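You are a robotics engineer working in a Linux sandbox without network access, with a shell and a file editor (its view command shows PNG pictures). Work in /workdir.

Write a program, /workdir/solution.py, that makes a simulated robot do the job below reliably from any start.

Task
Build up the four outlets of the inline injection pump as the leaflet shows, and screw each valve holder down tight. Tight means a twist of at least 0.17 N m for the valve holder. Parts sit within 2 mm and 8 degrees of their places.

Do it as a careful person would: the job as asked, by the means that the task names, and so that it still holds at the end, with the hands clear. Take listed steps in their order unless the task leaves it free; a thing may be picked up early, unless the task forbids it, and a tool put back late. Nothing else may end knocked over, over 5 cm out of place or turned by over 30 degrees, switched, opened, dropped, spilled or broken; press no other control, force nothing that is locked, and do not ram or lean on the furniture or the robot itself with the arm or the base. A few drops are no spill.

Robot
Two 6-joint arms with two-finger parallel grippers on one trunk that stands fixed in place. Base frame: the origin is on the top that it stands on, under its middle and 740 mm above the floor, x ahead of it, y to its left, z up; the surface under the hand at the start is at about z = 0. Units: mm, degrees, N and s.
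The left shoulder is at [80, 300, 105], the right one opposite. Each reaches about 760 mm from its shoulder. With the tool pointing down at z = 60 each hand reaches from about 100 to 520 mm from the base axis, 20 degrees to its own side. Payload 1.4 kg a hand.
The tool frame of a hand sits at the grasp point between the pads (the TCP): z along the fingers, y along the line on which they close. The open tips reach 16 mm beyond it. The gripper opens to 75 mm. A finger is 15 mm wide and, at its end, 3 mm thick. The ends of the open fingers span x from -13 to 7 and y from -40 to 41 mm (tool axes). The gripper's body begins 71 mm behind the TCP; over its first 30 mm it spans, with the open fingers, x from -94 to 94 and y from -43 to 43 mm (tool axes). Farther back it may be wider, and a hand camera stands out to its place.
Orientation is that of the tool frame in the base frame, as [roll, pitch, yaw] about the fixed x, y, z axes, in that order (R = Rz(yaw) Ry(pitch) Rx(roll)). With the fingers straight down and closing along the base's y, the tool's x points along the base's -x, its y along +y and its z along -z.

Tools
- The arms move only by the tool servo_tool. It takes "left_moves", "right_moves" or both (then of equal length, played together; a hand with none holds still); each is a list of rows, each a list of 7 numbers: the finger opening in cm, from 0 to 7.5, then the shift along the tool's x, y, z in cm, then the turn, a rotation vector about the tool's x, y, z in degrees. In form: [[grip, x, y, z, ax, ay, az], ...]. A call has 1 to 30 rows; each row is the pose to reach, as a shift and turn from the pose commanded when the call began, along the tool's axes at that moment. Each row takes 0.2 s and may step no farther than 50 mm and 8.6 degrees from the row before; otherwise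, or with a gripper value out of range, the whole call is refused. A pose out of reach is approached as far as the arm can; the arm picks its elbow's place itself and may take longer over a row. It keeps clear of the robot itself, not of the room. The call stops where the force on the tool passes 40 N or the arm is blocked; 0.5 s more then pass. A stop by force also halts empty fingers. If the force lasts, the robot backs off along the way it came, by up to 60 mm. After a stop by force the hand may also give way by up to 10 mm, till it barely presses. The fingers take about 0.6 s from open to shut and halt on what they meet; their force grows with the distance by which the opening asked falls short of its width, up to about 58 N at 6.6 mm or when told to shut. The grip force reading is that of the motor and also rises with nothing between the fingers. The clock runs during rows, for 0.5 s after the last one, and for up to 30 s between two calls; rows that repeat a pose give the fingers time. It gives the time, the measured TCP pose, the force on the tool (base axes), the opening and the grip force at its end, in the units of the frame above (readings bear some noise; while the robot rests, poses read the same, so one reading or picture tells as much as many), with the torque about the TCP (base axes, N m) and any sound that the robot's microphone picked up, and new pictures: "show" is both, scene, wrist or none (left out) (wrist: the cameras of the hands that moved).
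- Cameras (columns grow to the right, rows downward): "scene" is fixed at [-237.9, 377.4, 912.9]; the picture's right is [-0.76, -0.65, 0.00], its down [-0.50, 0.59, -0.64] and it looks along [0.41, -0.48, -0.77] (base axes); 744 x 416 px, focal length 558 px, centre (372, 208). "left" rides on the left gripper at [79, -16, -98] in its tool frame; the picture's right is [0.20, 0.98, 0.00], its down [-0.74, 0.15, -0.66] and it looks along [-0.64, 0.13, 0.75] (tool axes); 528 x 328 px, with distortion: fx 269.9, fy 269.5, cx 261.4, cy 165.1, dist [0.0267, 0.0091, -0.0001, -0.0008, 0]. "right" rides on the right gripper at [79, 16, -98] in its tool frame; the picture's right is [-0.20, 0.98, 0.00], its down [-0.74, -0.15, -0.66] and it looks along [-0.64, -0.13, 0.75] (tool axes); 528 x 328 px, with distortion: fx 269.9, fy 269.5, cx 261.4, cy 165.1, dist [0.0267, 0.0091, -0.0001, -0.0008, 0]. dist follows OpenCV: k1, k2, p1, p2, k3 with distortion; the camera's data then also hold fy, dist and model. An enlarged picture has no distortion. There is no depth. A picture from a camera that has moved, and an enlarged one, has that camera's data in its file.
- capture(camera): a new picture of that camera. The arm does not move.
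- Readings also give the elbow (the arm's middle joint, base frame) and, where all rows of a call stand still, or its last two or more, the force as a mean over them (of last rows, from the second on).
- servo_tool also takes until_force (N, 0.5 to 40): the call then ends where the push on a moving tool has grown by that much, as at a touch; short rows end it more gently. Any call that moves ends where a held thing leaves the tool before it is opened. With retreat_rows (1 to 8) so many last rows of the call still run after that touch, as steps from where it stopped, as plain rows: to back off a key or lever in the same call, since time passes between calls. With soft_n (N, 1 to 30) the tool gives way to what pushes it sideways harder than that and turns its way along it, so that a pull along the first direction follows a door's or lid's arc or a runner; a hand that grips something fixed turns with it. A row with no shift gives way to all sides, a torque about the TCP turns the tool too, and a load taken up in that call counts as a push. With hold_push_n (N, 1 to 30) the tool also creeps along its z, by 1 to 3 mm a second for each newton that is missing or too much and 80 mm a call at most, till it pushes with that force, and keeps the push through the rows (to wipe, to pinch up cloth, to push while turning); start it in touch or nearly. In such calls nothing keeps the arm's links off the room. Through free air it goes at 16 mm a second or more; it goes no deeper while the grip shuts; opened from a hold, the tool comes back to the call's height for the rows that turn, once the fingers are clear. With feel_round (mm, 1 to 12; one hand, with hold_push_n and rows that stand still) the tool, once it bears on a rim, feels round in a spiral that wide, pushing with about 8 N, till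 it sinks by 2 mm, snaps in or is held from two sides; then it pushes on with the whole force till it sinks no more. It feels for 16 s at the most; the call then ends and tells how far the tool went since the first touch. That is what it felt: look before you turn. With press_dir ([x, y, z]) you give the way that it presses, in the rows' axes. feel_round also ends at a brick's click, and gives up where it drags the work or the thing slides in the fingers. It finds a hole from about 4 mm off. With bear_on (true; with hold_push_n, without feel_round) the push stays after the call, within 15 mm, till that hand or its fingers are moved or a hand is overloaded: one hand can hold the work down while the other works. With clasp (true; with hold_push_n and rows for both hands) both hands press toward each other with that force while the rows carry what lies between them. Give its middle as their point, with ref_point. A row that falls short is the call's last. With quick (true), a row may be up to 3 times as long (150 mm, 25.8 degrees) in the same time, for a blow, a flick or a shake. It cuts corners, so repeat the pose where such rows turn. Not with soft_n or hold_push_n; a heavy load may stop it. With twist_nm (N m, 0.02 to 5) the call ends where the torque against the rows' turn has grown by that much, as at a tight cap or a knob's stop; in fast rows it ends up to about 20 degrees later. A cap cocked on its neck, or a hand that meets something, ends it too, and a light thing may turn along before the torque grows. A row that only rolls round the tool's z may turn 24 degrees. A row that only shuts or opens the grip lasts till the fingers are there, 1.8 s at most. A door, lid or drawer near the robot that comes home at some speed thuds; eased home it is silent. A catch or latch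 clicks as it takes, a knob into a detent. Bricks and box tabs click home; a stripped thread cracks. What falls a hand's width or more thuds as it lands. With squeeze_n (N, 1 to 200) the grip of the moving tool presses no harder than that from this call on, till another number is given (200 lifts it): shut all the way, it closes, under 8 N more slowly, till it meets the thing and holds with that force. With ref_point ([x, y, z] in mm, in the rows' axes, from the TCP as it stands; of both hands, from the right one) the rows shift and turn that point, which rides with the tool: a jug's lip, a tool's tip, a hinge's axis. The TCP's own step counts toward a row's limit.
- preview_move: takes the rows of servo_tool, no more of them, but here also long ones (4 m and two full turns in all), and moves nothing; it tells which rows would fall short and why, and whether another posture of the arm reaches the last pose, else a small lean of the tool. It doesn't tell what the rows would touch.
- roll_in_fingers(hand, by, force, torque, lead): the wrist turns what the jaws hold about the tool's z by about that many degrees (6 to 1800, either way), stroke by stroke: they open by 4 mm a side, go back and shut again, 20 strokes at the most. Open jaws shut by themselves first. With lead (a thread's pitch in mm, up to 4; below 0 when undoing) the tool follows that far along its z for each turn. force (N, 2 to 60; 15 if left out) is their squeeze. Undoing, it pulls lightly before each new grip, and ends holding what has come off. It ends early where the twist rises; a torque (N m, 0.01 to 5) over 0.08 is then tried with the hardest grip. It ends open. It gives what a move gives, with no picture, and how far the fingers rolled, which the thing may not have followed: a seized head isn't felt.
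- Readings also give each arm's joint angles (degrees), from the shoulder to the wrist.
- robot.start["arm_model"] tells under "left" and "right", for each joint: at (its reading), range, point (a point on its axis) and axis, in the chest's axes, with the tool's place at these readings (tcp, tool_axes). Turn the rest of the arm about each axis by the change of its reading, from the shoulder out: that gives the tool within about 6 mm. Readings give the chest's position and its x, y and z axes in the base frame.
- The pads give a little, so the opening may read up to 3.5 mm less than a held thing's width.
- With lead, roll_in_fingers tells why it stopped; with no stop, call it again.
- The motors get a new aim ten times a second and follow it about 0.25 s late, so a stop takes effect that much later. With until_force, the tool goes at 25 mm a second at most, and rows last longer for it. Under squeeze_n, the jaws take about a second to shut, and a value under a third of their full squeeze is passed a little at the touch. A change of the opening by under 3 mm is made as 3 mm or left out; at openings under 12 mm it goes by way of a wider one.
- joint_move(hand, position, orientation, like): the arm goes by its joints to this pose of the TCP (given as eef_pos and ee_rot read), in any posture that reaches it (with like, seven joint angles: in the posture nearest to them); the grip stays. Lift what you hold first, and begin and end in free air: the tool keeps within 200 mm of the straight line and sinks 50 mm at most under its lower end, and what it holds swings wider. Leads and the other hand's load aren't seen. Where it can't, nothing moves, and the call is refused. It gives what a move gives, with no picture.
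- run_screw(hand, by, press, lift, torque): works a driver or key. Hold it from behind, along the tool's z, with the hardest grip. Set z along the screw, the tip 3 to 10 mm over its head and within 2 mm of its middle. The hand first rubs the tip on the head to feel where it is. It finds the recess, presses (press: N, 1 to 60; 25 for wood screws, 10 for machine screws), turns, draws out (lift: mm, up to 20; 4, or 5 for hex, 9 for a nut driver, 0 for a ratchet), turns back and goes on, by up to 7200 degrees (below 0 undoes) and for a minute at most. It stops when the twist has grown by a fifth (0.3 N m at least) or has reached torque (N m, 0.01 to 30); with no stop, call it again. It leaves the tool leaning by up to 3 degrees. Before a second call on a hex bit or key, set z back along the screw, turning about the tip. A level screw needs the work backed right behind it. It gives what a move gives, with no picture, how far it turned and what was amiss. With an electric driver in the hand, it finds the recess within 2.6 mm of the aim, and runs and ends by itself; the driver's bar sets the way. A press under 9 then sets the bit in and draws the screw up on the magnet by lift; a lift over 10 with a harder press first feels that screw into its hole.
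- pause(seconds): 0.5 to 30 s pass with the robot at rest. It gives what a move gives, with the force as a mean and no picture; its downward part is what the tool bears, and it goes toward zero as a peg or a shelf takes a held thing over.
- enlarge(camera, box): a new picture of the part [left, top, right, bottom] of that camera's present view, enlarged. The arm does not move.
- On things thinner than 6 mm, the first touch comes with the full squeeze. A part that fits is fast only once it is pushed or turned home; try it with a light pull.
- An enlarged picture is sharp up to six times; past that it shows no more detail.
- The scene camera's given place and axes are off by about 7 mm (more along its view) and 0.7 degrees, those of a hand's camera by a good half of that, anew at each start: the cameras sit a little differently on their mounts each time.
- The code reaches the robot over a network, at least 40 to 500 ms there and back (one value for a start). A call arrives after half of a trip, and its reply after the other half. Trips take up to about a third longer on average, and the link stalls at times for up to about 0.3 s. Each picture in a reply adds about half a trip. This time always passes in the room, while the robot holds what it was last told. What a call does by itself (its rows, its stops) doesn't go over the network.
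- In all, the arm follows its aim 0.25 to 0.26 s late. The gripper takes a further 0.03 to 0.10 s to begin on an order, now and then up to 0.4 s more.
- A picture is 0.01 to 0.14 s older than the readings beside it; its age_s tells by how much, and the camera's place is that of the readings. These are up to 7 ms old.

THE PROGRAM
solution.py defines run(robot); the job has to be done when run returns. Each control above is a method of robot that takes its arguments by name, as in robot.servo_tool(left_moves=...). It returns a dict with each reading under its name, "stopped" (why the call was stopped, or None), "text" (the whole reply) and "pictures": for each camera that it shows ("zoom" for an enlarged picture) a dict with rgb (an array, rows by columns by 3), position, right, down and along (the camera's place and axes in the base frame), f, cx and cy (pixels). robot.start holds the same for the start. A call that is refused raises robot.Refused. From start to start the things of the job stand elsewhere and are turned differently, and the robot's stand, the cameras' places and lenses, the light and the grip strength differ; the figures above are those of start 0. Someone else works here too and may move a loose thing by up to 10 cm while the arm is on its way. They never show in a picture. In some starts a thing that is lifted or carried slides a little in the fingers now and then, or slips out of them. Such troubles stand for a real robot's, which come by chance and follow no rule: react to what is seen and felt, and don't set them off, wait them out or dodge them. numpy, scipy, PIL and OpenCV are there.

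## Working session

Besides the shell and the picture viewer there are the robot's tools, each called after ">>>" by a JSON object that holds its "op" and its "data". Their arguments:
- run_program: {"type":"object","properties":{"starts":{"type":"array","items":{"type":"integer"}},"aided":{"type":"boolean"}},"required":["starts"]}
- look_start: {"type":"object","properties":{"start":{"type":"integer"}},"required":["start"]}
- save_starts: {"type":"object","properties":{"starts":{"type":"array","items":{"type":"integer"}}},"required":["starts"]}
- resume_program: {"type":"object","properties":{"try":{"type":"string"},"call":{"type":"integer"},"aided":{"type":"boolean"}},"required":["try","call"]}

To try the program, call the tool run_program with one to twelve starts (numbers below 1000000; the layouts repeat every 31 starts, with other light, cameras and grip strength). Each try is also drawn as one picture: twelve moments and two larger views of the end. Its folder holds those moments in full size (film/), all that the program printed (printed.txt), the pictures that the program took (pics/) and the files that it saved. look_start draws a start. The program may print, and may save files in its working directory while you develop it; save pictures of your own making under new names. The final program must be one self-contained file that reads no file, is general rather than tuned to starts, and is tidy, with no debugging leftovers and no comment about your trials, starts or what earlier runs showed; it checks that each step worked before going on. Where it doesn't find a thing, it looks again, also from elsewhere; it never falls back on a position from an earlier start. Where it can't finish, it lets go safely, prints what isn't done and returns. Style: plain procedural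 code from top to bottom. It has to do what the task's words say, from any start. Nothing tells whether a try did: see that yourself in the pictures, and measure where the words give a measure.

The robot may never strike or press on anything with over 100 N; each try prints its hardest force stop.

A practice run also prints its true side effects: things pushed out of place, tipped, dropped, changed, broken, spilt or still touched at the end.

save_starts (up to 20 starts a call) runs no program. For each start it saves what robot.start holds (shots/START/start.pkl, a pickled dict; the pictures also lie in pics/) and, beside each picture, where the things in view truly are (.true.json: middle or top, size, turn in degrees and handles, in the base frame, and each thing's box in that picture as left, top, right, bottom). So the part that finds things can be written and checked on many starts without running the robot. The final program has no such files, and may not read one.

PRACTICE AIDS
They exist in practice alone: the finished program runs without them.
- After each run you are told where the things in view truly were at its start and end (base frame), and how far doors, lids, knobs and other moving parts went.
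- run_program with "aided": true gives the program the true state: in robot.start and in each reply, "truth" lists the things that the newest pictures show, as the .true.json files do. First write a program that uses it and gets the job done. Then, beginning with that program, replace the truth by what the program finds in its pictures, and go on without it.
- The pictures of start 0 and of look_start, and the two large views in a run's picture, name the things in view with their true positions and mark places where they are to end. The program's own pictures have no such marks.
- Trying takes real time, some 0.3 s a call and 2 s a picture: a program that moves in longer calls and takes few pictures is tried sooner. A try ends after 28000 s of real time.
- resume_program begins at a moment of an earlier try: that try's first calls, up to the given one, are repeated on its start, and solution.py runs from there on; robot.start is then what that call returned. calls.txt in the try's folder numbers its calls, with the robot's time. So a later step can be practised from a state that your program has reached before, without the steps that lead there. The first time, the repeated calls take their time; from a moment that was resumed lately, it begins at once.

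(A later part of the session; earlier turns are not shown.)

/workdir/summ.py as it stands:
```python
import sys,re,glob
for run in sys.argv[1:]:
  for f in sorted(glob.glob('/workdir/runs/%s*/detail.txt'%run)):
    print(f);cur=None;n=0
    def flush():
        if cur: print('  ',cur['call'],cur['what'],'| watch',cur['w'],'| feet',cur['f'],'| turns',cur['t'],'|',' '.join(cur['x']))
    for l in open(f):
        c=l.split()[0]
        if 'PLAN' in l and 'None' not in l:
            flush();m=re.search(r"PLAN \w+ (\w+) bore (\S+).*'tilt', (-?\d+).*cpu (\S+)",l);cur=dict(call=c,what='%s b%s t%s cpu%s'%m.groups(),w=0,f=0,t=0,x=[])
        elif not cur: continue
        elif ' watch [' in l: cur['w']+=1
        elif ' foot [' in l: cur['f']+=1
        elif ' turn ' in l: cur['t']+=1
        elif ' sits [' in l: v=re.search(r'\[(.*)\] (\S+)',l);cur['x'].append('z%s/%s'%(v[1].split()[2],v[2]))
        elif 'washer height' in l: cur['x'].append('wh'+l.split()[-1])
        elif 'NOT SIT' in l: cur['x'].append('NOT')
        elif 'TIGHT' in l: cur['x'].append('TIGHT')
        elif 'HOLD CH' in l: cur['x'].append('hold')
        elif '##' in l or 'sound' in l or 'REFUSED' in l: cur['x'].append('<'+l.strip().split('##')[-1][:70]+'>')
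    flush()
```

>>> {"op": "run_program", "data": {"starts": [11,0,14,6,1,5,7,8]}}

```text
start 11: the program ran to its end; ended at 2422 s after 1324 calls; force stops 1, the hardest at 40 N; side effects: none; picture: runs/044_start11/film.png
truly, at the start (base frame, mm): pump barrel middle [243.0, 167.0, 36.0], turned -98.0 degrees; delivery valve middle [235.0, 112.0, 23.0], turned -98.0 degrees; copper washer middle [227.0, 60.0, 21.0], turned -98.0 degrees; valve spring middle [220.0, 11.0, 22.0], turned -98.0 degrees; pump barrel middle [288.0, 161.0, 36.0], turned -98.0 degrees; delivery valve middle [279.0, 105.0, 23.0], turned -98.0 degrees; copper washer middle [272.0, 54.0, 21.0], turned -98.0 degrees; valve spring middle [265.0, 4.0, 22.0], turned -98.0 degrees; pump barrel middle [332.0, 154.0, 36.0], turned -98.0 degrees; delivery valve middle [324.0, 99.0, 23.0], turned -98.0 degrees; copper washer middle [316.0, 47.0, 21.0], turned -98.0 degrees; valve spring middle [309.0, -2.0, 22.0], turned -98.0 degrees; pump barrel middle [377.0, 148.0, 36.0], turned -98.0 degrees; delivery valve middle [368.0, 92.0, 23.0], turned -98.0 degrees; copper washer middle [361.0, 41.0, 21.0], turned -98.0 degrees; valve spring middle [354.0, -9.0, 22.0], turned -98.0 degrees
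truly, at the end (base frame, mm): pump barrel middle [225.0, -115.0, 89.0], turned -136.0 degrees; valve holder middle [225.0, -215.0, 142.0], turned -24.0 degrees; valve holder middle [225.0, -265.0, 142.0], turned -35.0 degrees; valve holder middle [225.0, -115.0, 142.0], turned -132.0 degrees; valve holder middle [225.0, -165.0, 142.0], turned 101.0 degrees; scrap tray middle [215.0, 280.0, 15.0], turned -90.0 degrees; fuel filter leaflet middle [544.0, 410.0, 133.0], turned -90.0 degrees; folded grey t-shirt middle [174.0, -599.0, 29.0], turned -89.0 degrees; folded grey t-shirt middle [191.0, -594.0, 9.0], turned -91.0 degrees; injection pump leaflet middle [531.0, -62.0, 133.0], turned -87.0 degrees; blue work t-shirt middle [492.0, -562.0, 48.0], its own corners (two of the hem, then the upper outer ends) [[398.0, -571.0, 8.0], [502.0, -543.0, 6.0], [411.0, -691.0, 16.0], [423.0, -503.0, 5.0]], the middle of its top edge [603.0, -595.0, 9.0], 12% lying open; red washing basket middle [500.0, -585.0, 50.0], turned -90.0 degrees
1032 set aside valve holder -25
1034 Trouble: the arm has been stopped on its way.
1035 set aside valve holder -25
1051 examined [ 340. -310.   24.] ('valve holder', '(340.0 -309.7 -0.3 lean 0 head 47)', None)
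1204 set aside valve holder 0
1220 examined [ 340. -310.   24.] ('valve holder', '(339.5 -310.2 0.6 lean 0 head 20)', None)
1324 clock 2421.7 pics 466 real s 3467 cpu 253

start 0: the program ran to its end; ended at 1940 s after 1130 calls; force stops 0; side effects: none; picture: runs/044_start0/film.png
truly, at the start (base frame, mm): pump barrel middle [93.0, 124.0, 36.0], turned -75.0 degrees; delivery valve middle [107.0, 70.0, 23.0], turned -75.0 degrees; copper washer middle [121.0, 20.0, 21.0], turned -75.0 degrees; valve spring middle [134.0, -28.0, 22.0], turned -75.0 degrees; pump barrel middle [136.0, 136.0, 36.0], turned -75.0 degrees; delivery valve middle [151.0, 82.0, 23.0], turned -75.0 degrees; copper washer middle [165.0, 32.0, 21.0], turned -75.0 degrees; valve spring middle [178.0, -16.0, 22.0], turned -75.0 degrees; pump barrel middle [180.0, 148.0, 36.0], turned -75.0 degrees; delivery valve middle [194.0, 94.0, 23.0], turned -75.0 degrees; copper washer middle [208.0, 44.0, 21.0], turned -75.0 degrees; valve spring middle [221.0, -5.0, 22.0], turned -75.0 degrees; pump barrel middle [223.0, 160.0, 36.0], turned -75.0 degrees; delivery valve middle [238.0, 106.0, 23.0], turned -75.0 degrees; copper washer middle [251.0, 55.0, 21.0], turned -75.0 degrees; valve spring middle [264.0, 7.0, 22.0], turned -75.0 degrees
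truly, at the end (base frame, mm): valve holder middle [225.0, -265.0, 142.0], turned -38.0 degrees; valve holder middle [225.0, -215.0, 142.0], turned -85.0 degrees; valve holder middle [225.0, -115.0, 142.0], turned -90.0 degrees; valve holder middle [225.0, -165.0, 142.0], turned 29.0 degrees; injection pump leaflet middle [487.0, -80.0, 133.0], turned -83.0 degrees; scrap tray middle [215.0, 280.0, 15.0], turned -90.0 degrees; folded grey t-shirt middle [174.0, -599.0, 29.0], turned -89.0 degrees; fuel filter leaflet middle [544.0, 410.0, 133.0], turned -90.0 degrees; folded grey t-shirt middle [191.0, -594.0, 9.0], turned -91.0 degrees; blue work t-shirt middle [492.0, -562.0, 48.0], its own corners (two of the hem, then the upper outer ends) [[398.0, -571.0, 8.0], [502.0, -543.0, 6.0], [411.0, -691.0, 16.0], [423.0, -503.0, 5.0]], the middle of its top edge [603.0, -595.0, 9.0], 12% lying open; red washing basket middle [500.0, -585.0, 50.0], turned -90.0 degrees; parts board middle [178.0, 67.0, 22.0], turned -75.0 degrees
1019 set aside valve holder -16
1035 examined [  45. -100.   24.] ('valve holder', '(47.0 -99.5 -0.4 lean 0 head -5)', None)
1130 clock 1940.3 pics 425 real s 2800 cpu 192

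start 14: the program ran to its end; ended at 1949 s after 1120 calls; force stops 0; side effects: none; picture: runs/044_start14/film.png
truly, at the start (base frame, mm): pump barrel middle [171.0, -203.0, 36.0], turned -98.0 degrees; delivery valve middle [164.0, -258.0, 23.0], turned -98.0 degrees; copper washer middle [157.0, -310.0, 21.0], turned -98.0 degrees; valve spring middle [150.0, -359.0, 22.0], turned -98.0 degrees; pump barrel middle [216.0, -208.0, 36.0], turned -98.0 degrees; delivery valve middle [208.0, -264.0, 23.0], turned -98.0 degrees; copper washer middle [201.0, -316.0, 21.0], turned -98.0 degrees; valve spring middle [195.0, -365.0, 22.0], turned -98.0 degrees; pump barrel middle [260.0, -214.0, 36.0], turned -98.0 degrees; delivery valve middle [253.0, -270.0, 23.0], turned -98.0 degrees; copper washer middle [246.0, -321.0, 21.0], turned -98.0 degrees; valve spring middle [239.0, -371.0, 22.0], turned -98.0 degrees; pump barrel middle [305.0, -220.0, 36.0], turned -98.0 degrees; delivery valve middle [297.0, -276.0, 23.0], turned -98.0 degrees; valve holder middle [129.0, -492.0, 24.0], turned -113.0 degrees; valve holder middle [180.0, -461.0, 24.0], turned -100.0 degrees
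truly, at the end (base frame, mm): valve holder middle [275.0, -565.0, 142.0], turned -87.0 degrees; valve holder middle [275.0, -615.0, 142.0], turned -45.0 degrees; valve holder middle [275.0, -515.0, 142.0], turned -13.0 degrees; valve holder middle [275.0, -465.0, 142.0], turned -64.0 degrees; filter lid middle [325.0, 190.0, 29.0], turned -90.0 degrees; parts board middle [228.0, -289.0, 22.0], turned -98.0 degrees; yellow filter element middle [225.0, 190.0, 25.0], turned -90.0 degrees; element spring middle [180.0, 125.0, 8.0], turned -90.0 degrees; fuel filter leaflet middle [594.0, 60.0, 133.0], turned -90.0 degrees; scrap tray middle [265.0, -70.0, 15.0], turned -90.0 degrees; injection pump leaflet middle [541.0, -441.0, 133.0], turned -88.0 degrees; nylon sealing washer middle [180.0, 75.0, 4.0], turned -90.0 degrees; wing nut middle [180.0, 10.0, 10.0], turned -90.0 degrees
1120 clock 1949.2 pics 431 real s 2732 cpu 177

start 6: the program ran to its end; ended at 2458 s after 1565 calls; force stops 0; side effects: none; picture: runs/044_start6/film.png
truly, at the start (base frame, mm): pump barrel middle [266.0, -202.0, 36.0], turned -98.0 degrees; delivery valve middle [258.0, -258.0, 23.0], turned -98.0 degrees; copper washer middle [251.0, -309.0, 21.0], turned -98.0 degrees; valve spring middle [244.0, -359.0, 22.0], turned -98.0 degrees; pump barrel middle [310.0, -208.0, 36.0], turned -98.0 degrees; delivery valve middle [302.0, -264.0, 23.0], turned -98.0 degrees; copper washer middle [295.0, -315.0, 21.0], turned -98.0 degrees; pump barrel middle [355.0, -215.0, 36.0], turned -98.0 degrees; delivery valve middle [347.0, -270.0, 23.0], turned -98.0 degrees; copper washer middle [340.0, -322.0, 21.0], turned -98.0 degrees; valve spring middle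 [333.0, -371.0, 22.0], turned -98.0 degrees; pump barrel middle [399.0, -221.0, 36.0], turned -98.0 degrees; delivery valve middle [392.0, -276.0, 23.0], turned -98.0 degrees; copper washer middle [384.0, -328.0, 21.0], turned -98.0 degrees; valve spring middle [377.0, -377.0, 22.0], turned -98.0 degrees; valve holder middle [126.0, -482.0, 24.0], turned -60.0 degrees
truly, at the end (base frame, mm): valve holder middle [275.0, -615.0, 142.0], turned -45.0 degrees; valve holder middle [275.0, -465.0, 142.0], turned -106.0 degrees; valve holder middle [275.0, -565.0, 142.0], turned -50.0 degrees; valve holder middle [275.0, -515.0, 142.0], turned -3.0 degrees; filter lid middle [325.0, 190.0, 29.0], turned -90.0 degrees; parts board middle [322.0, -289.0, 22.0], turned -98.0 degrees; yellow filter element middle [225.0, 190.0, 25.0], turned -90.0 degrees; element spring middle [180.0, 125.0, 8.0], turned -90.0 degrees; fuel filter leaflet middle [594.0, 60.0, 133.0], turned -90.0 degrees; scrap tray middle [265.0, -70.0, 15.0], turned -90.0 degrees; nylon sealing washer middle [180.0, 75.0, 4.0], turned -90.0 degrees; injection pump leaflet middle [586.0, -404.0, 133.0], turned -87.0 degrees; wing nut middle [180.0, 10.0, 10.0], turned -90.0 degrees
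443 Trouble: a copper washer has slipped out of the fingers.
500 examined [ 305. -315.   14.] ('copper washer', '(314.1 -315.9 11.2 lean 0 head -0)', None)
578 tap
897 Trouble: a valve holder has slipped out of the fingers.
953 examined [ 190. -475.   26.] ('valve holder', '(184.2 -488.9 12.3 lean 90 head 66)', None)
1340 set aside valve holder -85
1459 examined [  50. -540.   13.] ('valve holder', '(31.3 -553.2 12.3 lean 90 head 44)', None)
1506 Trouble: a place is out of reach.
1565 clock 2458.1 pics 495 real s 3325 cpu 268

start 1: the program ran to its end; ended at 2276 s after 1189 calls; force stops 0; side effects: none; picture: runs/044_start1/film.png
truly, at the start (base frame, mm): pump barrel middle [289.0, -177.0, 36.0], turned -87.0 degrees; delivery valve middle [292.0, -233.0, 23.0], turned -87.0 degrees; copper washer middle [294.0, -285.0, 21.0], turned -87.0 degrees; valve spring middle [297.0, -335.0, 22.0], turned -87.0 degrees; pump barrel middle [334.0, -175.0, 36.0], turned -87.0 degrees; delivery valve middle [337.0, -231.0, 23.0], turned -87.0 degrees; copper washer middle [339.0, -283.0, 21.0], turned -87.0 degrees; valve spring middle [342.0, -333.0, 22.0], turned -87.0 degrees; pump barrel middle [379.0, -173.0, 36.0], turned -87.0 degrees; delivery valve middle [382.0, -229.0, 23.0], turned -87.0 degrees; copper washer middle [384.0, -280.0, 21.0], turned -87.0 degrees; valve spring middle [387.0, -330.0, 22.0], turned -87.0 degrees; pump barrel middle [424.0, -170.0, 36.0], turned -87.0 degrees; delivery valve middle [427.0, -226.0, 23.0], turned -87.0 degrees; copper washer middle [429.0, -278.0, 21.0], turned -87.0 degrees; valve spring middle [432.0, -328.0, 22.0], turned -87.0 degrees
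truly, at the end (base frame, mm): valve holder middle [275.0, -615.0, 142.0], turned 8.0 degrees; valve holder middle [275.0, -565.0, 142.0], turned -45.0 degrees; valve holder middle [275.0, -515.0, 142.0], turned -85.0 degrees; valve holder middle [275.0, -465.0, 142.0], turned 34.0 degrees; parts board middle [360.0, -252.0, 22.0], turned -87.0 degrees; fuel filter leaflet middle [594.0, 60.0, 133.0], turned -90.0 degrees; scrap tray middle [265.0, -70.0, 15.0], turned -90.0 degrees; injection pump leaflet middle [594.0, -440.0, 133.0], turned -90.0 degrees
1071 set aside valve holder 0
1087 examined [  55. -540.   24.] ('valve holder', '(56.2 -540.1 0.6 lean 1 head 50)', None)
1189 clock 2276.4 pics 451 real s 3189 cpu 182

start 5: the program ran to its end; ended at 2071 s after 1243 calls; force stops 0; side effects: none; picture: runs/044_start5/film.png
truly, at the start (base frame, mm): pump barrel middle [268.0, -156.0, 36.0], turned -94.0 degrees; delivery valve middle [264.0, -212.0, 23.0], turned -94.0 degrees; copper washer middle [261.0, -264.0, 21.0], turned -94.0 degrees; pump barrel middle [313.0, -159.0, 36.0], turned -94.0 degrees; delivery valve middle [309.0, -215.0, 23.0], turned -94.0 degrees; copper washer middle [305.0, -267.0, 21.0], turned -94.0 degrees; valve spring middle [302.0, -317.0, 22.0], turned -94.0 degrees; pump barrel middle [357.0, -162.0, 36.0], turned -94.0 degrees; delivery valve middle [354.0, -218.0, 23.0], turned -94.0 degrees; copper washer middle [350.0, -270.0, 21.0], turned -94.0 degrees; valve spring middle [347.0, -320.0, 22.0], turned -94.0 degrees; pump barrel middle [402.0, -165.0, 36.0], turned -94.0 degrees; delivery valve middle [399.0, -221.0, 23.0], turned -94.0 degrees; copper washer middle [395.0, -273.0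, 21.0], turned -94.0 degrees; valve spring middle [392.0, -323.0, 22.0], turned -94.0 degrees; valve holder middle [84.0, -492.0, 24.0], turned -80.0 degrees
truly, at the end (base frame, mm): valve holder middle [225.0, -515.0, 142.0], turned 19.0 degrees; valve holder middle [225.0, -565.0, 142.0], turned -97.0 degrees; valve holder middle [225.0, -465.0, 142.0], turned -85.0 degrees; valve holder middle [225.0, -415.0, 142.0], turned -23.0 degrees; filter lid middle [275.0, 240.0, 29.0], turned -90.0 degrees; parts board middle [330.0, -238.0, 22.0], turned -94.0 degrees; fuel filter leaflet middle [544.0, 110.0, 133.0], turned -90.0 degrees; yellow filter element middle [175.0, 240.0, 25.0], turned -90.0 degrees; injection pump leaflet middle [544.0, -390.0, 133.0], turned -90.0 degrees; element spring middle [130.0, 175.0, 8.0], turned -90.0 degrees; nylon sealing washer middle [130.0, 125.0, 4.0], turned -90.0 degrees; scrap tray middle [215.0, -20.0, 15.0], turned -90.0 degrees; wing nut middle [130.0, 60.0, 10.0], turned -90.0 degrees
697 examined [ 225. -416.  126.] ('valve spring', '(225.3 -415.8 128.8 lean 0 head -90)', 0)
736 Trouble: a valve holder is not where it was.
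747 examined [ 110. -434.   23.] ('valve holder', '(112.7 -432.9 -1.0 lean 0 head 1)', None)
1103 examined [ 225. -416.  125.] ('valve spring', '(200.8 -405.0 131.9 lean 90 head -31)', None)
1103 Trouble: a valve spring does not sit in bore 1.
1243 clock 2071.2 pics 470 real s 2951 cpu 190

start 7: the program ran to its end; ended at 2063 s after 1151 calls; force stops 0; side effects: none; picture: runs/044_start7/film.png
truly, at the start (base frame, mm): pump barrel middle [303.0, -186.0, 36.0], turned -99.0 degrees; delivery valve middle [294.0, -241.0, 23.0], turned -99.0 degrees; copper washer middle [285.0, -292.0, 21.0], turned -99.0 degrees; valve spring middle [277.0, -342.0, 22.0], turned -99.0 degrees; pump barrel middle [347.0, -193.0, 36.0], turned -99.0 degrees; delivery valve middle [338.0, -248.0, 23.0], turned -99.0 degrees; copper washer middle [330.0, -299.0, 21.0], turned -99.0 degrees; valve spring middle [322.0, -349.0, 22.0], turned -99.0 degrees; pump barrel middle [391.0, -200.0, 36.0], turned -99.0 degrees; delivery valve middle [383.0, -255.0, 23.0], turned -99.0 degrees; copper washer middle [374.0, -307.0, 21.0], turned -99.0 degrees; valve spring middle [366.0, -356.0, 22.0], turned -99.0 degrees; pump barrel middle [436.0, -207.0, 36.0], turned -99.0 degrees; delivery valve middle [427.0, -262.0, 23.0], turned -99.0 degrees; copper washer middle [419.0, -314.0, 21.0], turned -99.0 degrees; valve spring middle [411.0, -363.0, 22.0], turned -99.0 degrees
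truly, at the end (base frame, mm): valve holder middle [275.0, -615.0, 142.0], turned -94.0 degrees; valve holder middle [275.0, -565.0, 142.0], turned -91.0 degrees; valve holder middle [275.0, -515.0, 142.0], turned -85.0 degrees; valve holder middle [275.0, -465.0, 142.0], turned -39.0 degrees; parts board middle [357.0, -273.0, 22.0], turned -99.0 degrees; yellow filter element middle [225.0, 190.0, 25.0], turned -90.0 degrees; fuel filter leaflet middle [594.0, 60.0, 133.0], turned -90.0 degrees; scrap tray middle [265.0, -70.0, 15.0], turned -90.0 degrees; injection pump leaflet middle [587.0, -413.0, 133.0], turned -89.0 degrees
1151 clock 2062.7 pics 431 real s 2834 cpu 169

start 8: the program ran to its end; ended at 2081 s after 1153 calls; force stops 0; side effects: none; picture: runs/044_start8/film.png
truly, at the start (base frame, mm): pump barrel middle [277.0, -198.0, 36.0], turned -81.0 degrees; delivery valve middle [286.0, -253.0, 23.0], turned -81.0 degrees; copper washer middle [294.0, -305.0, 21.0], turned -81.0 degrees; pump barrel middle [321.0, -191.0, 36.0], turned -81.0 degrees; delivery valve middle [330.0, -246.0, 23.0], turned -81.0 degrees; copper washer middle [339.0, -297.0, 21.0], turned -81.0 degrees; valve spring middle [347.0, -347.0, 22.0], turned -81.0 degrees; pump barrel middle [366.0, -184.0, 36.0], turned -81.0 degrees; delivery valve middle [375.0, -239.0, 23.0], turned -81.0 degrees; copper washer middle [383.0, -290.0, 21.0], turned -81.0 degrees; valve spring middle [391.0, -339.0, 22.0], turned -81.0 degrees; pump barrel middle [410.0, -176.0, 36.0], turned -81.0 degrees; delivery valve middle [419.0, -232.0, 23.0], turned -81.0 degrees; copper washer middle [427.0, -283.0, 21.0], turned -81.0 degrees; valve spring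 middle [436.0, -332.0, 22.0], turned -81.0 degrees; valve holder middle [121.0, -490.0, 24.0], turned -88.0 degrees
truly, at the end (base frame, mm): valve holder middle [275.0, -615.0, 142.0], turned 19.0 degrees; valve holder middle [275.0, -565.0, 142.0], turned -41.0 degrees; valve holder middle [275.0, -515.0, 142.0], turned -94.0 degrees; valve holder middle [275.0, -465.0, 142.0], turned 15.0 degrees; filter lid middle [325.0, 190.0, 29.0], turned -90.0 degrees; parts board middle [356.0, -264.0, 22.0], turned -81.0 degrees; yellow filter element middle [225.0, 190.0, 25.0], turned -90.0 degrees; element spring middle [180.0, 125.0, 8.0], turned -90.0 degrees; fuel filter leaflet middle [594.0, 60.0, 133.0], turned -90.0 degrees; scrap tray middle [265.0, -70.0, 15.0], turned -90.0 degrees; nylon sealing washer middle [180.0, 75.0, 4.0], turned -90.0 degrees; injection pump leaflet middle [584.0, -469.0, 133.0], turned -89.0 degrees; wing nut middle [180.0, 10.0, 10.0], turned -90.0 degrees
1153 clock 2080.8 pics 444 real s 2908 cpu 180
```

```bash
cd /workdir; cp -r src old/src_044; python3 summ.py 044 | cut -c1-230
```

```text
/workdir/runs/044_start0/detail.txt
   84 barrel b3 t8 cpu2.3 | watch 3 | feet 5 | turns 0 | z-0.1/0.91
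   124 barrel b2 t8 cpu2.4 | watch 4 | feet 5 | turns 0 | hold z-0.1/0.9
   169 barrel b1 t12 cpu4.6 | watch 3 | feet 5 | turns 0 | z0./0.89
   208 barrel b0 t-8 cpu6.1 | watch 3 | feet 5 | turns 0 | hold z3.4/0.78
   250 valve b3 t0 cpu0.7 | watch 3 | feet 2 | turns 0 | z-1./0.84
   279 valve b2 t0 cpu0.8 | watch 4 | feet 2 | turns 0 | z-0.9/0.9
   315 valve b1 t0 cpu0.7 | watch 3 | feet 2 | turns 0 | hold z-1.1/0.87
   345 valve b0 t0 cpu0.7 | watch 3 | feet 2 | turns 0 | z-0.7/0.74
   375 washer b3 t0 cpu0.5 | watch 3 | feet 4 | turns 0 | wh0.0
   408 washer b2 t0 cpu0.5 | watch 3 | feet 5 | turns 0 | hold wh0.0
   446 washer b1 t0 cpu0.5 | watch 3 | feet 4 | turns 0 | wh0.0
   481 washer b0 t0 cpu0.5 | watch 3 | feet 4 | turns 0 | wh0.0
   516 spring b3 t0 cpu0.6 | watch 3 | feet 2 | turns 0 | z0.2/0.74
   547 spring b2 t0 cpu0.5 | watch 3 | feet 2 | turns 0 | z0.6/0.79
   577 spring b1 t-4 cpu1.2 | watch 3 | feet 2 | turns 0 | z1./0.77
   605 spring b0 t0 cpu0.5 | watch 3 | feet 2 | turns 0 | z-0.5/0.51 z-0.1/0.77
   666 holder b3 t12 cpu5.3 | watch 3 | feet 4 | turns 15 | TIGHT z0.7/0.79
   773 holder b2 t16 cpu2.7 | watch 4 | feet 4 | turns 16 | TIGHT z1.2/0.8
   891 holder b1 t8 cpu4.5 | watch 3 | feet 5 | turns 11 | TIGHT z-0.7/0.47
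   1006 holder b- t-16 cpu7.4 | watch 3 | feet 0 | turns 0 | < set aside valve holder -16> < examined [  45. -100.   24.] ('valve holder', '(47.0 -99.5 -0.4 lean > z-0.6/0.49
   1047 holder b0 t8 cpu2.0 | watch 3 | feet 4 | turns 11 | TIGHT < clock 1940.3 pics 425 real s 2800 cpu 192>
/workdir/runs/044_start1/detail.txt
   90 barrel b3 t16 cpu4.8 | watch 3 | feet 6 | turns 0 | z-0.2/0.87
   135 barrel b2 t12 cpu3.4 | watch 3 | feet 5 | turns 0 | z-0.1/0.88
   176 barrel b1 t8 cpu2.5 | watch 3 | feet 4 | turns 0 | hold z0.1/0.86
   215 barrel b0 t8 cpu2.0 | watch 4 | feet 4 | turns 0 | z-0.6/0.84
   257 valve b3 t8 cpu2.0 | watch 3 | feet 3 | turns 0 | hold hold z-0.9/0.92
   290 valve b2 t-4 cpu1.4 | watch 4 | feet 3 | turns 0 | z-0.9/0.91
   332 valve b1 t0 cpu0.5 | watch 3 | feet 2 | turns 0 | z-0.8/0.92
   366 valve b0 t0 cpu0.5 | watch 4 | feet 2 | turns 0 | z-1.2/0.91
   404 washer b3 t8 cpu1.8 | watch 3 | feet 5 | turns 0 | wh1.5
   442 washer b2 t8 cpu1.5 | watch 3 | feet 5 | turns 0 | wh0.0
   482 washer b1 t4 cpu0.9 | watch 3 | feet 4 | turns 0 | wh0.0
   515 washer b0 t0 cpu0.5 | watch 3 | feet 5 | turns 0 | wh0.0
   558 spring b3 t12 cpu2.1 | watch 4 | feet 3 | turns 0 | z0.4/0.7
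   595 spring b2 t8 cpu1.5 | watch 3 | feet 3 | turns 0 | z-0.6/0.7
   630 spring b1 t4 cpu1.0 | watch 3 | feet 2 | turns 0 | z1.3/0.77
   659 spring b0 t4 cpu0.7 | watch 3 | feet 3 | turns 0 | z1.7/0.68 z0.3/0.71
   713 holder b3 t16 cpu4.7 | watch 3 | feet 6 | turns 24 | TIGHT z-0.7/0.72
   862 holder b2 t16 cpu1.9 | watch 3 | feet 4 | turns 15 | TIGHT z1.4/0.74
   959 holder b1 t30 cpu2.8 | watch 3 | feet 4 | turns 16 | TIGHT z-0.1/0.71
   1052 holder b- t0 cpu8.1 | watch 4 | feet 0 | turns 0 | < set aside valve holder 0> < examined [  55. -540.   24.] ('valve holder', '(56.2 -540.1 0.6 lean > z0./0.74
   1095 holder b0 t12 cpu1.9 | watch 3 | feet 4 | turns 15 | TIGHT < clock 2276.4 pics 451 real s 3189 cpu 182>
/workdir/runs/044_start11/detail.txt
   90 barrel b3 t16 cpu7.0 | watch 5 | feet 5 | turns 0 | z0.9/0.85
   144 barrel b2 t20 cpu9.8 | watch 4 | feet 4 | turns 0 | hold z-0.3/0.87
   185 barrel b1 t25 cpu11.7 | watch 4 | feet 5 | turns 0 | z-0.3/0.79
   230 barrel b0 t30 cpu10.7 | watch 3 | feet 4 | turns 0 | hold z2.7/0.65
   268 valve b3 t0 cpu0.7 | watch 4 | feet 3 | turns 0 | z-0.8/0.87
   310 valve b2 t0 cpu0.5 | watch 3 | feet 2 | turns 0 | hold z-1./0.87
   342 valve b1 t0 cpu0.7 | watch 4 | feet 2 | turns 0 | z-1.2/0.8
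   378 valve b0 t0 cpu1.3 | watch 4 | feet 2 | turns 0 | z-0.8/0.75
   416 washer b3 t0 cpu0.4 | watch 5 | feet 5 | turns 0 | wh0.0
   464 washer b2 t0 cpu0.4 | watch 3 | feet 4 | turns 0 | wh0.0
   498 washer b1 t0 cpu0.4 | watch 4 | feet 4 | turns 0 | hold wh0.0
   537 washer b0 t0 cpu0.4 | watch 3 | feet 4 | turns 0 | wh0.0
   573 spring b3 t4 cpu0.9 | watch 3 | feet 2 | turns 0 | z1./0.76
   605 spring b2 t4 cpu1.0 | watch 3 | feet 2 | turns 0 | z0.8/0.75
   636 spring b1 t4 cpu1.1 | watch 3 | feet 2 | turns 0 | z0.2/0.75
   669 spring b0 t4 cpu1.0 | watch 3 | feet 3 | turns 0 | z1./0.75 z1./0.74
   739 holder b3 t20 cpu4.7 | watch 4 | feet 5 | turns 25 | TIGHT z0.7/0.77
   902 holder b2 t20 cpu2.8 | watch 3 | feet 4 | turns 15 | TIGHT z0.4/0.76
   1020 holder b- t-25 cpu7.5 | watch 3 | feet 0 | turns 0 | < set aside valve holder -25> < Trouble: the arm has been stopped on its way.> < set aside valve holder -25> < examined [ 340. -310.   24.] ('valve holder', '(340.0 -309
   1063 holder b1 t12 cpu2.0 | watch 3 | feet 4 | turns 15 | TIGHT z0.2/0.68
   1193 holder b- t0 cpu8.2 | watch 3 | feet 0 | turns 0 | < set aside valve holder 0> < examined [ 340. -310.   24.] ('valve holder', '(339.5 -310.2 0.6 lean> z0.1/0.69
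   1224 holder b0 t12 cpu1.8 | watch 4 | feet 4 | turns 17 | TIGHT < clock 2421.7 pics 466 real s 3467 cpu 253>
/workdir/runs/044_start14/detail.txt
   99 barrel b3 t12 cpu3.9 | watch 3 | feet 6 | turns 0 | z-0./0.9
   148 barrel b2 t8 cpu2.9 | watch 3 | feet 6 | turns 0 | z0.1/0.9
   193 barrel b1 t4 cpu1.5 | watch 3 | feet 5 | turns 0 | hold z0.1/0.91
   232 barrel b0 t4 cpu1.3 | watch 3 | feet 6 | turns 0 | z-0.7/0.84
   281 valve b3 t-4 cpu2.4 | watch 3 | feet 2 | turns 0 | hold z-0.9/0.92
   313 valve b2 t0 cpu0.8 | watch 3 | feet 2 | turns 0 | hold z-1./0.91
   345 valve b1 t0 cpu0.8 | watch 3 | feet 2 | turns 0 | hold z-0.9/0.91
   374 valve b0 t0 cpu0.7 | watch 3 | feet 3 | turns 0 | z-1.3/0.9
   422 washer b3 t-12 cpu9.8 | watch 3 | feet 5 | turns 0 | wh0.0
   465 washer b2 t0 cpu0.5 | watch 3 | feet 5 | turns 0 | hold wh0.0
   503 washer b1 t0 cpu0.5 | watch 4 | feet 5 | turns 0 | hold wh0.0
   547 washer b0 t0 cpu0.5 | watch 4 | feet 5 | turns 0 | wh0.0
   595 spring b3 t-8 cpu4.4 | watch 3 | feet 2 | turns 0 | hold z0.7/0.76
   631 spring b2 t0 cpu1.1 | watch 3 | feet 2 | turns 0 | z-0.3/0.7
   665 spring b1 t-4 cpu1.2 | watch 3 | feet 2 | turns 0 | z0.7/0.75
   701 spring b0 t-25 cpu3.2 | watch 3 | feet 2 | turns 0 | z0.9/0.71 z0.5/0.75
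   750 holder b3 t20 cpu3.9 | watch 3 | feet 7 | turns 14 | hold TIGHT z-0.5/0.69
   860 holder b2 t8 cpu1.2 | watch 3 | feet 6 | turns 10 | TIGHT z0.6/0.76
   948 holder b1 t8 cpu1.8 | watch 3 | feet 4 | turns 12 | TIGHT z0.8/0.71
   1035 holder b0 t4 cpu0.9 | watch 3 | feet 4 | turns 10 | TIGHT < clock 1949.2 pics 431 real s 2732 cpu 177>
/workdir/runs/044_start5/detail.txt
   91 barrel b3 t12 cpu3.4 | watch 3 | feet 4 | turns 0 | hold z0.2/0.87
   127 barrel b2 t12 cpu3.4 | watch 4 | feet 6 | turns 0 | hold z0.5/0.88
   175 barrel b1 t12 cpu3.3 | watch 3 | feet 5 | turns 0 | z0.4/0.86
   219 barrel b0 t12 cpu2.8 | watch 3 | feet 4 | turns 0 | z-0.1/0.86
   255 valve b3 t4 cpu1.1 | watch 3 | feet 2 | turns 0 | z-1./0.89
   286 valve b2 t4 cpu1.2 | watch 4 | feet 2 | turns 0 | hold z-0.7/0.9
   319 valve b1 t0 cpu0.7 | watch 4 | feet 2 | turns 0 | hold z-0.8/0.9
   355 valve b0 t4 cpu0.7 | watch 3 | feet 2 | turns 0 | z-0.8/0.9
   394 washer b3 t-4 cpu1.7 | watch 3 | feet 4 | turns 0 | hold wh0.0
   431 washer b2 t4 cpu1.2 | watch 3 | feet 4 | turns 0 | wh0.0
   466 washer b1 t4 cpu0.8 | watch 4 | feet 5 | turns 0 | wh0.0
   510 washer b0 t4 cpu0.7 | watch 3 | feet 4 | turns 0 | wh0.0
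   552 spring b3 t-8 cpu2.1 | watch 3 | feet 2 | turns 0 | z0.8/0.72
   583 spring b2 t4 cpu1.0 | watch 3 | feet 3 | turns 0 | z1.4/0.75
   617 spring b1 t4 cpu0.8 | watch 3 | feet 2 | turns 0 | z-0.6/0.6
   646 spring b0 t4 cpu0.8 | watch 3 | feet 5 | turns 0 | hold hold z-0.2/0.15 NOT < examined [ 225. -416.  126.] ('valve spring', '(225.3 -415.8 128.8 le> z1.1/0.74
   724 holder b3 t16 cpu5.0 | watch 2 | feet 0 | turns 0 | < Trouble: a valve holder is not where it was.> < examined [ 110. -434.   23.] ('valve holder', '(112.7 -432.9 -1.0 lea> z1./0.72
   768 holder b3 t16 cpu5.9 | watch 4 | feet 5 | turns 16 | TIGHT z-0.3/0.65
   879 holder b2 t12 cpu1.6 | watch 3 | feet 5 | turns 15 | TIGHT z-0.6/0.64
   989 holder b1 t30 cpu3.6 | watch 4 | feet 5 | turns 16 | TIGHT z0.4/0.15 NOT < examined [ 225. -416.  125.] ('valve spring', '(200.8 -405.0 131.9 le> < Trouble: a valve spring does not sit in bore 1.>
   1107 spring b0 t-55 cpu1.8 | watch 3 | feet 3 | turns 0 | z-0./0.73 z0.4/0.76
   1146 holder b0 t16 cpu2.0 | watch 3 | feet 5 | turns 15 | TIGHT < clock 2071.2 pics 470 real s 2951 cpu 190>
/workdir/runs/044_start6/detail.txt
   94 barrel b3 t12 cpu3.4 | watch 3 | feet 4 | turns 0 | z-0.5/0.89
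   133 barrel b2 t8 cpu2.4 | watch 3 | feet 6 | turns 0 | z0.1/0.92
   179 barrel b1 t8 cpu2.9 | watch 3 | feet 5 | turns 0 | z-0.2/0.91
   217 barrel b0 t8 cpu1.9 | watch 3 | feet 5 | turns 0 | z-0.7/0.88
   257 valve b3 t0 cpu0.7 | watch 3 | feet 3 | turns 0 | z-1./0.93
   292 valve b2 t0 cpu0.7 | watch 3 | feet 2 | turns 0 | z-0.8/0.92
   321 valve b1 t0 cpu0.7 | watch 3 | feet 2 | turns 0 | z-1./0.91
   351 valve b0 t0 cpu0.6 | watch 3 | feet 2 | turns 0 | z-1.2/0.9
   386 washer b3 t0 cpu1.0 | watch 4 | feet 4 | turns 0 | wh0.0
   429 washer b2 t0 cpu0.5 | watch 3 | feet 0 | turns 0 | < Trouble: a copper washer has slipped out of the fingers.> < examined [ 305. -315.   14.] ('copper washer', '(314.1 -315.9 11.2 le>
   504 washer b2 t4 cpu5.1 | watch 3 | feet 4 | turns 0 | wh0.0
   537 washer b1 t0 cpu0.5 | watch 5 | feet 4 | turns 0 | hold wh6.0 NOT < tap> wh0.0
   593 washer b0 t0 cpu0.4 | watch 3 | feet 4 | turns 0 | hold wh0.0
   637 spring b3 t-4 cpu1.5 | watch 4 | feet 2 | turns 0 | z1.9/0.76
   675 spring b2 t-12 cpu2.0 | watch 3 | feet 2 | turns 0 | z1.7/0.75
   705 spring b1 t0 cpu0.5 | watch 3 | feet 2 | turns 0 | z1.3/0.77
   733 spring b0 t0 cpu0.7 | watch 3 | feet 2 | turns 0 | z1./0.73 z1.9/0.75
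   774 holder b3 t16 cpu2.4 | watch 3 | feet 5 | turns 16 | TIGHT z1.3/0.77
   880 holder b2 t12 cpu1.4 | watch 4 | feet 0 | turns 0 | <897    [sound] ['heard: thud']> < Trouble: a valve holder has slipped out of the fingers.> < examined [ 190. -475.   26.] ('valve holder', '(184.2 -488.9 12.3 lea> z0.9/0
   960 holder b2 t12 cpu1.8 | watch 3 | feet 5 | turns 16 | TIGHT z0.9/0.78
   1060 holder b1 t8 cpu1.5 | watch 3 | feet 5 | turns 11 | TIGHT z1.2/0.75
   1328 holder b- t-85 cpu33.9 | watch 3 | feet 0 | turns 0 | < set aside valve holder -85> < examined [  50. -540.   13.] ('valve holder', '(31.3 -553.2 12.3 lean> z0.8/0.77
   1470 holder b0 t55 cpu1.8 | watch 3 | feet 5 | turns 11 | < Trouble: a place is out of reach.> TIGHT < clock 2458.1 pics 495 real s 3325 cpu 268>
/workdir/runs/044_start7/detail.txt
   95 barrel b3 t16 cpu4.7 | watch 3 | feet 5 | turns 0 | z0.7/0.89
   138 barrel b2 t12 cpu3.4 | watch 3 | feet 4 | turns 0 | z-0.2/0.89
   179 barrel b1 t12 cpu3.3 | watch 3 | feet 4 | turns 0 | hold z-0.1/0.87
   217 barrel b0 t8 cpu1.9 | watch 3 | feet 5 | turns 0 | hold z1./0.85
   261 valve b3 t-8 cpu2.4 | watch 3 | feet 2 | turns 0 | z-0.8/0.91
   292 valve b2 t-4 cpu1.4 | watch 3 | feet 3 | turns 0 | hold z-0.8/0.92
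   330 valve b1 t0 cpu0.7 | watch 3 | feet 3 | turns 0 | z-1.1/0.9
   365 valve b0 t0 cpu0.5 | watch 3 | feet 2 | turns 0 | z-1.1/0.89
   400 washer b3 t12 cpu2.0 | watch 4 | feet 5 | turns 0 | wh0.0
   445 washer b2 t8 cpu1.4 | watch 3 | feet 6 | turns 0 | wh0.0
   488 washer b1 t4 cpu0.8 | watch 3 | feet 4 | turns 0 | wh0.0
   521 washer b0 t0 cpu0.5 | watch 4 | feet 4 | turns 0 | wh0.0
   565 spring b3 t-12 cpu2.5 | watch 3 | feet 3 | turns 0 | z1.5/0.76
   598 spring b2 t8 cpu1.4 | watch 3 | feet 2 | turns 0 | z-0.5/0.77
   628 spring b1 t8 cpu1.7 | watch 4 | feet 2 | turns 0 | z-0.1/0.74
   661 spring b0 t4 cpu1.0 | watch 3 | feet 2 | turns 0 | z1.7/0.71 z1.8/0.78
   706 holder b3 t20 cpu3.2 | watch 3 | feet 5 | turns 25 | TIGHT z-0.3/0.79
   865 holder b2 t25 cpu3.2 | watch 3 | feet 5 | turns 15 | hold TIGHT z-0.3/0.76
   965 holder b1 t30 cpu2.7 | watch 3 | feet 5 | turns 14 | TIGHT z1.5/0.7
   1059 holder b0 t12 cpu1.8 | watch 3 | feet 4 | turns 14 | TIGHT < clock 2062.7 pics 431 real s 2834 cpu 169>
/workdir/runs/044_start8/detail.txt
   115 barrel b3 t12 cpu3.3 | watch 4 | feet 5 | turns 0 | hold z-0.2/0.9
   157 barrel b2 t12 cpu3.7 | watch 3 | feet 4 | turns 0 | z0.3/0.9
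   194 barrel b1 t8 cpu2.6 | watch 3 | feet 4 | turns 0 | hold z0.5/0.89
   235 barrel b0 t8 cpu2.3 | watch 3 | feet 6 | turns 0 | z0.1/0.79
   280 valve b3 t-4 cpu1.6 | watch 3 | feet 2 | turns 0 | z-0.9/0.9
   314 valve b2 t0 cpu0.7 | watch 3 | feet 2 | turns 0 | z-0.8/0.9
   347 valve b1 t0 cpu0.7 | watch 3 | feet 3 | turns 0 | z-0.9/0.89
   387 valve b0 t0 cpu0.6 | watch 3 | feet 3 | turns 0 | z-1.2/0.85
   429 washer b3 t-4 cpu1.7 | watch 4 | feet 4 | turns 0 | hold wh0.0
   470 washer b2 t0 cpu0.5 | watch 3 | feet 4 | turns 0 | hold wh0.0
   507 washer b1 t0 cpu0.5 | watch 4 | feet 5 | turns 0 | wh0.0
   554 washer b0 t0 cpu0.5 | watch 4 | feet 5 | turns 0 | wh0.0
   603 spring b3 t-8 cpu1.2 | watch 3 | feet 2 | turns 0 | z0.4/0.75
   636 spring b2 t-4 cpu1.4 | watch 3 | feet 3 | turns 0 | z1.7/0.73
   671 spring b1 t0 cpu0.6 | watch 4 | feet 3 | turns 0 | z1.5/0.69
   710 spring b0 t0 cpu0.5 | watch 3 | feet 3 | turns 0 | z-0.4/0.67 z0.7/0.75
   756 holder b3 t16 cpu2.4 | watch 3 | feet 5 | turns 14 | TIGHT z0.1/0.67
   863 holder b2 t12 cpu2.1 | watch 4 | feet 5 | turns 16 | TIGHT z1.8/0.72
   969 holder b1 t25 cpu3.1 | watch 3 | feet 5 | turns 14 | TIGHT z0./0.7
   1066 holder b0 t8 cpu1.5 | watch 3 | feet 5 | turns 11 | TIGHT < clock 2080.8 pics 444 real s 2908 cpu 180>
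```

```bash
cd /workdir && awk '$1>=1015 && $1<=1052' runs/044_start11/detail.txt | cut -c1-200; echo; awk '$1>=985 && $1<=1110' runs/044_start5/detail.txt | cut -c1-200; echo; awk '$1>=1130 && $1<=1530' runs/044_start6/detail.txt | cut -c1-200
```

```text
1020 PLAN valve holder bore - (137.6 -325.6 0.8 lean 0 head 30) ('tilt', -25, 'yaw', -90, 12) cpu 7.5
1024     watch [-0.4  0.4  0.5  0.   0.2  0.5] 0.68 302 err [ 13.4   0.5 -27.2  -0.2   0.2   0.3]
1029     watch [-0.2  0.  -0.2 -0.2  0.   0.4] 0.73 300 err [-0.   0.3  0.2 -0.2 -0.1  0.1]
1031     watch [-0.3 -0.1 -0.5 -0.1  0.3 -0.9] 0.72 226 err [-0.1  0.5  0.  -0.4  0.1  0.3]
1032   taken [-0.1 -0.6 -0.4 -0.6 -0.  -0.4] 10.4
1032 ## set aside valve holder -25
1034    [stopped: stopped in row 18 (right hand): the force on the tool passed its limit at 40 N (the readings are from after the stop); the commanded pose is now the measured one]
1034 ## Trouble: the arm has been stopped on its way.
1034 ck
1034 RECOVER [ 341. -310.   66.]
1035 ck
1035 ## set aside valve holder -25
1042 ck
1042   examine [ 340. -310.   24.]
1051     identify valve holder (340.0 -309.7 -0.3 lean 0 head 47) 0.76 cpu 3.0
1051 ## examined [ 340. -310.   24.] ('valve holder', '(340.0 -309.7 -0.3 lean 0 head 47)', None)
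1051 ck

 989 PLAN valve holder bore 1 (135.7 -481.4 0.4 lean 0 head 45) ('tilt', 30, 'yaw', -60, 22) cpu 3.6
 993     watch [ 1.7 -0.8 -0.9  0.1 -0.1 -0.7] 0.78 472 err [-24.4   0.9 -38.5  -0.3   0.   -0.1]
 998     watch [-0.8  0.3 -0.1  0.1  0.2 -0.2] 0.77 484 err [-0.7  0.2  0.6 -0.1  0.  -0.1]
1003     watch [-0.3 -0.4  0.1  0.1  0.  -0.2] 0.78 484 err [-0.5 -0.5 -0.2  0.2  0.   0.1]
1005     watch [ 0.3 -0.2 -0.1  0.   0.1  0.5] 0.76 392 err [-0.8  0.3  0.1  0.1 -0.  -0.2]
1006   taken [-0.5 -0.  -0.4  0.2  0.1  0.3] 21.8
1014     foot [ 0.4  0.  24.6] held [ 0.2 -0.  -0.1  0.1  0.1  0.3] 0.75 [0.0, -1.4, 0.4] 21.5
1016     foot [-0.8 -0.8 18.1] held [ 0.2 -0.  -0.1  0.1  0.3  0.2] 0.74 [-0.3, -0.9, 0.2] 21.5
1020     foot [1.2 0.2 6.7] held [ 0.1 -0.  -0.1  0.1  0.4  0.1] 0.73 [-0.4, -0.5, -1.9] 21.5
1023     foot [-0.2  0.3  5.4] held [ 0.1  0.  -0.1  0.1  0.4  0.3] 0.71 [-0.3, -0.8, -0.8] 21.5
1025     foot [-0.9 -0.2  1.1] held [-0.  -0.  -0.1  0.1  0.5  0.1] 0.72 [-0.3, -1.4, 1.0] 21.5
1027     turn 120 [ -1.9 -24.6] Mz 0.0 [-0.7, -0.7, -2.4] 21.5
1028 ck
1031    holder [ -1.7 -24.5]
1034     turn 111 [ -2.1 -14.7] Mz 0.04 [-1.1, -1.8, 5.0] 21.8
1037    holder [ -2.2 -15.2]
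1040     turn 120 [ -2.7 -14.9] Mz 0.06 [0.2, -1.1, 2.7] 21.8
1044     turn 120 [ -3.2 -14.7] Mz 0.04 [0.4, -1.2, 1.0] 21.8
1048     turn 120 [ -3.7 -15.2] Mz 0.04 [1.3, -0.2, 0.5] 21.8
1052     turn 120 [ -4.2 -15.3] Mz 0.06 [0.3, 0.4, 0.1] 21.8
1055    holder [ -4.2 -15.3]
1058     turn 120 [ -4.7 -14.5] Mz 0.07 [2.1, 0.9, -0.7] 21.8
1062     turn 121 [ -5.2 -15.1] Mz 0.04 [0.7, -1.0, 4.5] 21.8
1066     turn 120 [ -5.7 -15.1] Mz 0.02 [1.2, -2.0, -0.6] 21.8
1070     turn 120 [ -6.2 -15. ] Mz 0.04 [0.0, -2.0, 0.8] 21.8
1074     turn 120 [ -6.7 -14.9] Mz 0.04 [-0.1, -0.2, 0.4] 21.8
1077    holder [ -6.5 -15.1]
1080     turn 120 [ -7.  -13.8] Mz 0.15 [-0.7, 0.9, -0.5] 21.8
1081     turn 5 [ -7.  -17.8] Mz 0.31 [-1.2, -0.2, 0.2] 21.8
1085    [stopped: stopped in row 3 (right hand): the torque grew by the amount asked; the commanded pose is now the measured one]
1085     turn 117 [-7.  97.4] Mz -0.14 [1.1, 0.0, 2.0] 21.8
1086     turn 5 [-7.  95.8] Mz 0.38 [1.5, 0.1, 4.3] 21.8
1087     turn 5 [-7.  92.4] Mz 0.47 [-0.5, -1.2, 4.0] 21.8
1089   TIGHT 1 1774.1
1089 ck
1093     sits [-0.4 -0.2  0.4 -0.7  1.1  0. ] 0.15 194
1093   NOT SITTING valve spring 0 clock 1780.3
1093 ck
1093   examine [ 225. -416.  125.]
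1103     identify valve spring (200.8 -405.0 131.9 lean 90 head -31) 0.5 cpu 1.0
1103 ## examined [ 225. -416.  125.] ('valve spring', '(200.8 -405.0 131.9 lean 90 head -31)', None)
1103 ## Trouble: a valve spring does not sit in bore 1.
1103 ck
1103 RECOVER [ 287. -428.  170.]
1104 ck
1107 PLAN valve spring bore 0 (200.8 -405.0 131.9 lean 90 head -31) ('tilt', -55, 'yaw', -180, 11.5) cpu 1.8

1130     turn 180 [ -5.9 -62.9] Mz 0.05 [-0.7, -0.2, 0.3] 21.7
1135     turn 180 [ -6.7 -62.8] Mz 0.0 [-0.2, -2.6, 2.8] 21.7
1140    [stopped: stopped in row 10 (right hand): the torque grew by the amount asked; the commanded pose is now the measured one]
1140     turn 180 [-6.9 60.1] Mz -0.11 [0.0, 1.9, -0.6] 21.7
1141     turn 5 [-6.9 58.8] Mz 0.3 [0.3, -0.1, -0.2] 21.7
1142     turn 5 [-6.9 55.5] Mz 0.52 [-1.7, 2.1, 0.5] 21.7
1144   TIGHT 1 2082.0
1144 ck
1148     sits [-0.5  0.   1.2  0.6 -0.3  0. ] 0.75 196
1148   SITS valve spring 0 clock 2089.4
1150 PLAN valve holder bore 0 (184.3 -488.9 12.3 lean 90 head 66) None cpu 1.0
1328 PLAN valve holder bore - (184.3 -488.9 12.3 lean 90 head 66) ('tilt', -85, 'yaw', 140, 22) cpu 33.9
1333     watch [-0.3 -0.4 -1.2 -0.1 -0.  -0.3] 0.77 480 err [ -5.9  10.9 -61.6  -0.1  -0.1   0. ]
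1337     watch [-0.3  0.3  0.   0.  -0.2 -0. ] 0.82 492 err [-0.2  0.3  0.4  0.2 -0.2 -0. ]
1339     watch [-0.  -0.1  0.2  0.1 -0.1 -0.1] 0.82 414 err [-0.5  0.5  0.5  0.4 -0.3  0. ]
1340   taken [ 0.4  0.   0.5 -0.1  0.4 -0.4] 24.1
1340 ## set aside valve holder -85
1450 ck
1450   examine [  50. -540.   13.]
1459     identify valve holder (31.3 -553.2 12.3 lean 90 head 44) 0.65 cpu 3.0
1459 ## examined [  50. -540.   13.] ('valve holder', '(31.3 -553.2 12.3 lean 90 head 44)', None)
1459 ck
1463     sits [-0.4  0.2  0.8  0.2 -0.2  0. ] 0.77 196
1463   SITS valve spring 0 clock 2243.2
1470 PLAN valve holder bore 0 (31.3 -553.2 12.3 lean 90 head 44) ('tilt', 55, 'yaw', -30, 22) cpu 1.8
1474     watch [ 0.1  0.  -1.2  0.1 -0.2  0.5] 0.53 420 err [ 35.2  -0.3 -50.5   0.2   0.1  -0. ]
1478     watch [-0.2 -0.  -0.1  0.1 -0.2  0.1] 0.73 410 err [-0.2 -0.5  0.3 -0.  -0.  -0.2]
1480     watch [-0.1 -0.2 -0.1  0.1 -0.2  0. ] 0.69 372 err [-0.3 -0.5  0.4  0.   0.2 -0.1]
1481   taken [-0.2 -0.  -0.2  0.  -0.3 -0.1] 24.8
1489     foot [-0.4 -0.8 24.3] held [-0.2  0.1 -0.   0.  -0.   3.1] 0.5 [0.8, -0.5, -0.3] 24.8
1492     foot [-0.6 -0.3 24.3] held [-0.2  0.1 -0.  -0.  -0.   3. ] 0.52 [-1.2, -0.5, -0.6] 24.8
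1494     foot [ 0.4  0.1 19. ] held [-0.   0.1 -0.  -0.1  0.1  3. ] 0.52 [-0.2, -0.2, -0.8] 24.8
1497     foot [0.6 0.1 5.9] held [-0.3 -0.  -0.1 -0.1  0.4  2.2] 0.52 [-0.4, 0.5, -0.8] 24.8
1499     foot [-0.3 -0.2  0.2] held [-0.1 -0.  -0.  -0.   0.2  1.7] 0.5 [0.5, -1.5, 0.2] 24.8
1501     turn 120 [ -1.9 -16.7] Mz 0.0 [-2.3, -1.8, -0.1] 24.8
1502 ck
1506    holder [-1.1 13.1]
1506 ## Trouble: a place is out of reach.
1506 ck
1506 RECOVER [ 276. -464.  147.]
1508 ck
1513    holder [-1.2 12.8]
1516    holder [-1.2 12.8]
1519     turn 180 [ -2. -47.] Mz 0.03 [1.7, -0.9, 3.0] 21.7
1523    holder [ -2.  -47.2]
1526     turn 180 [ -2.7 -46.6] Mz 0.05 [1.2, -1.0, 2.5] 21.7
```

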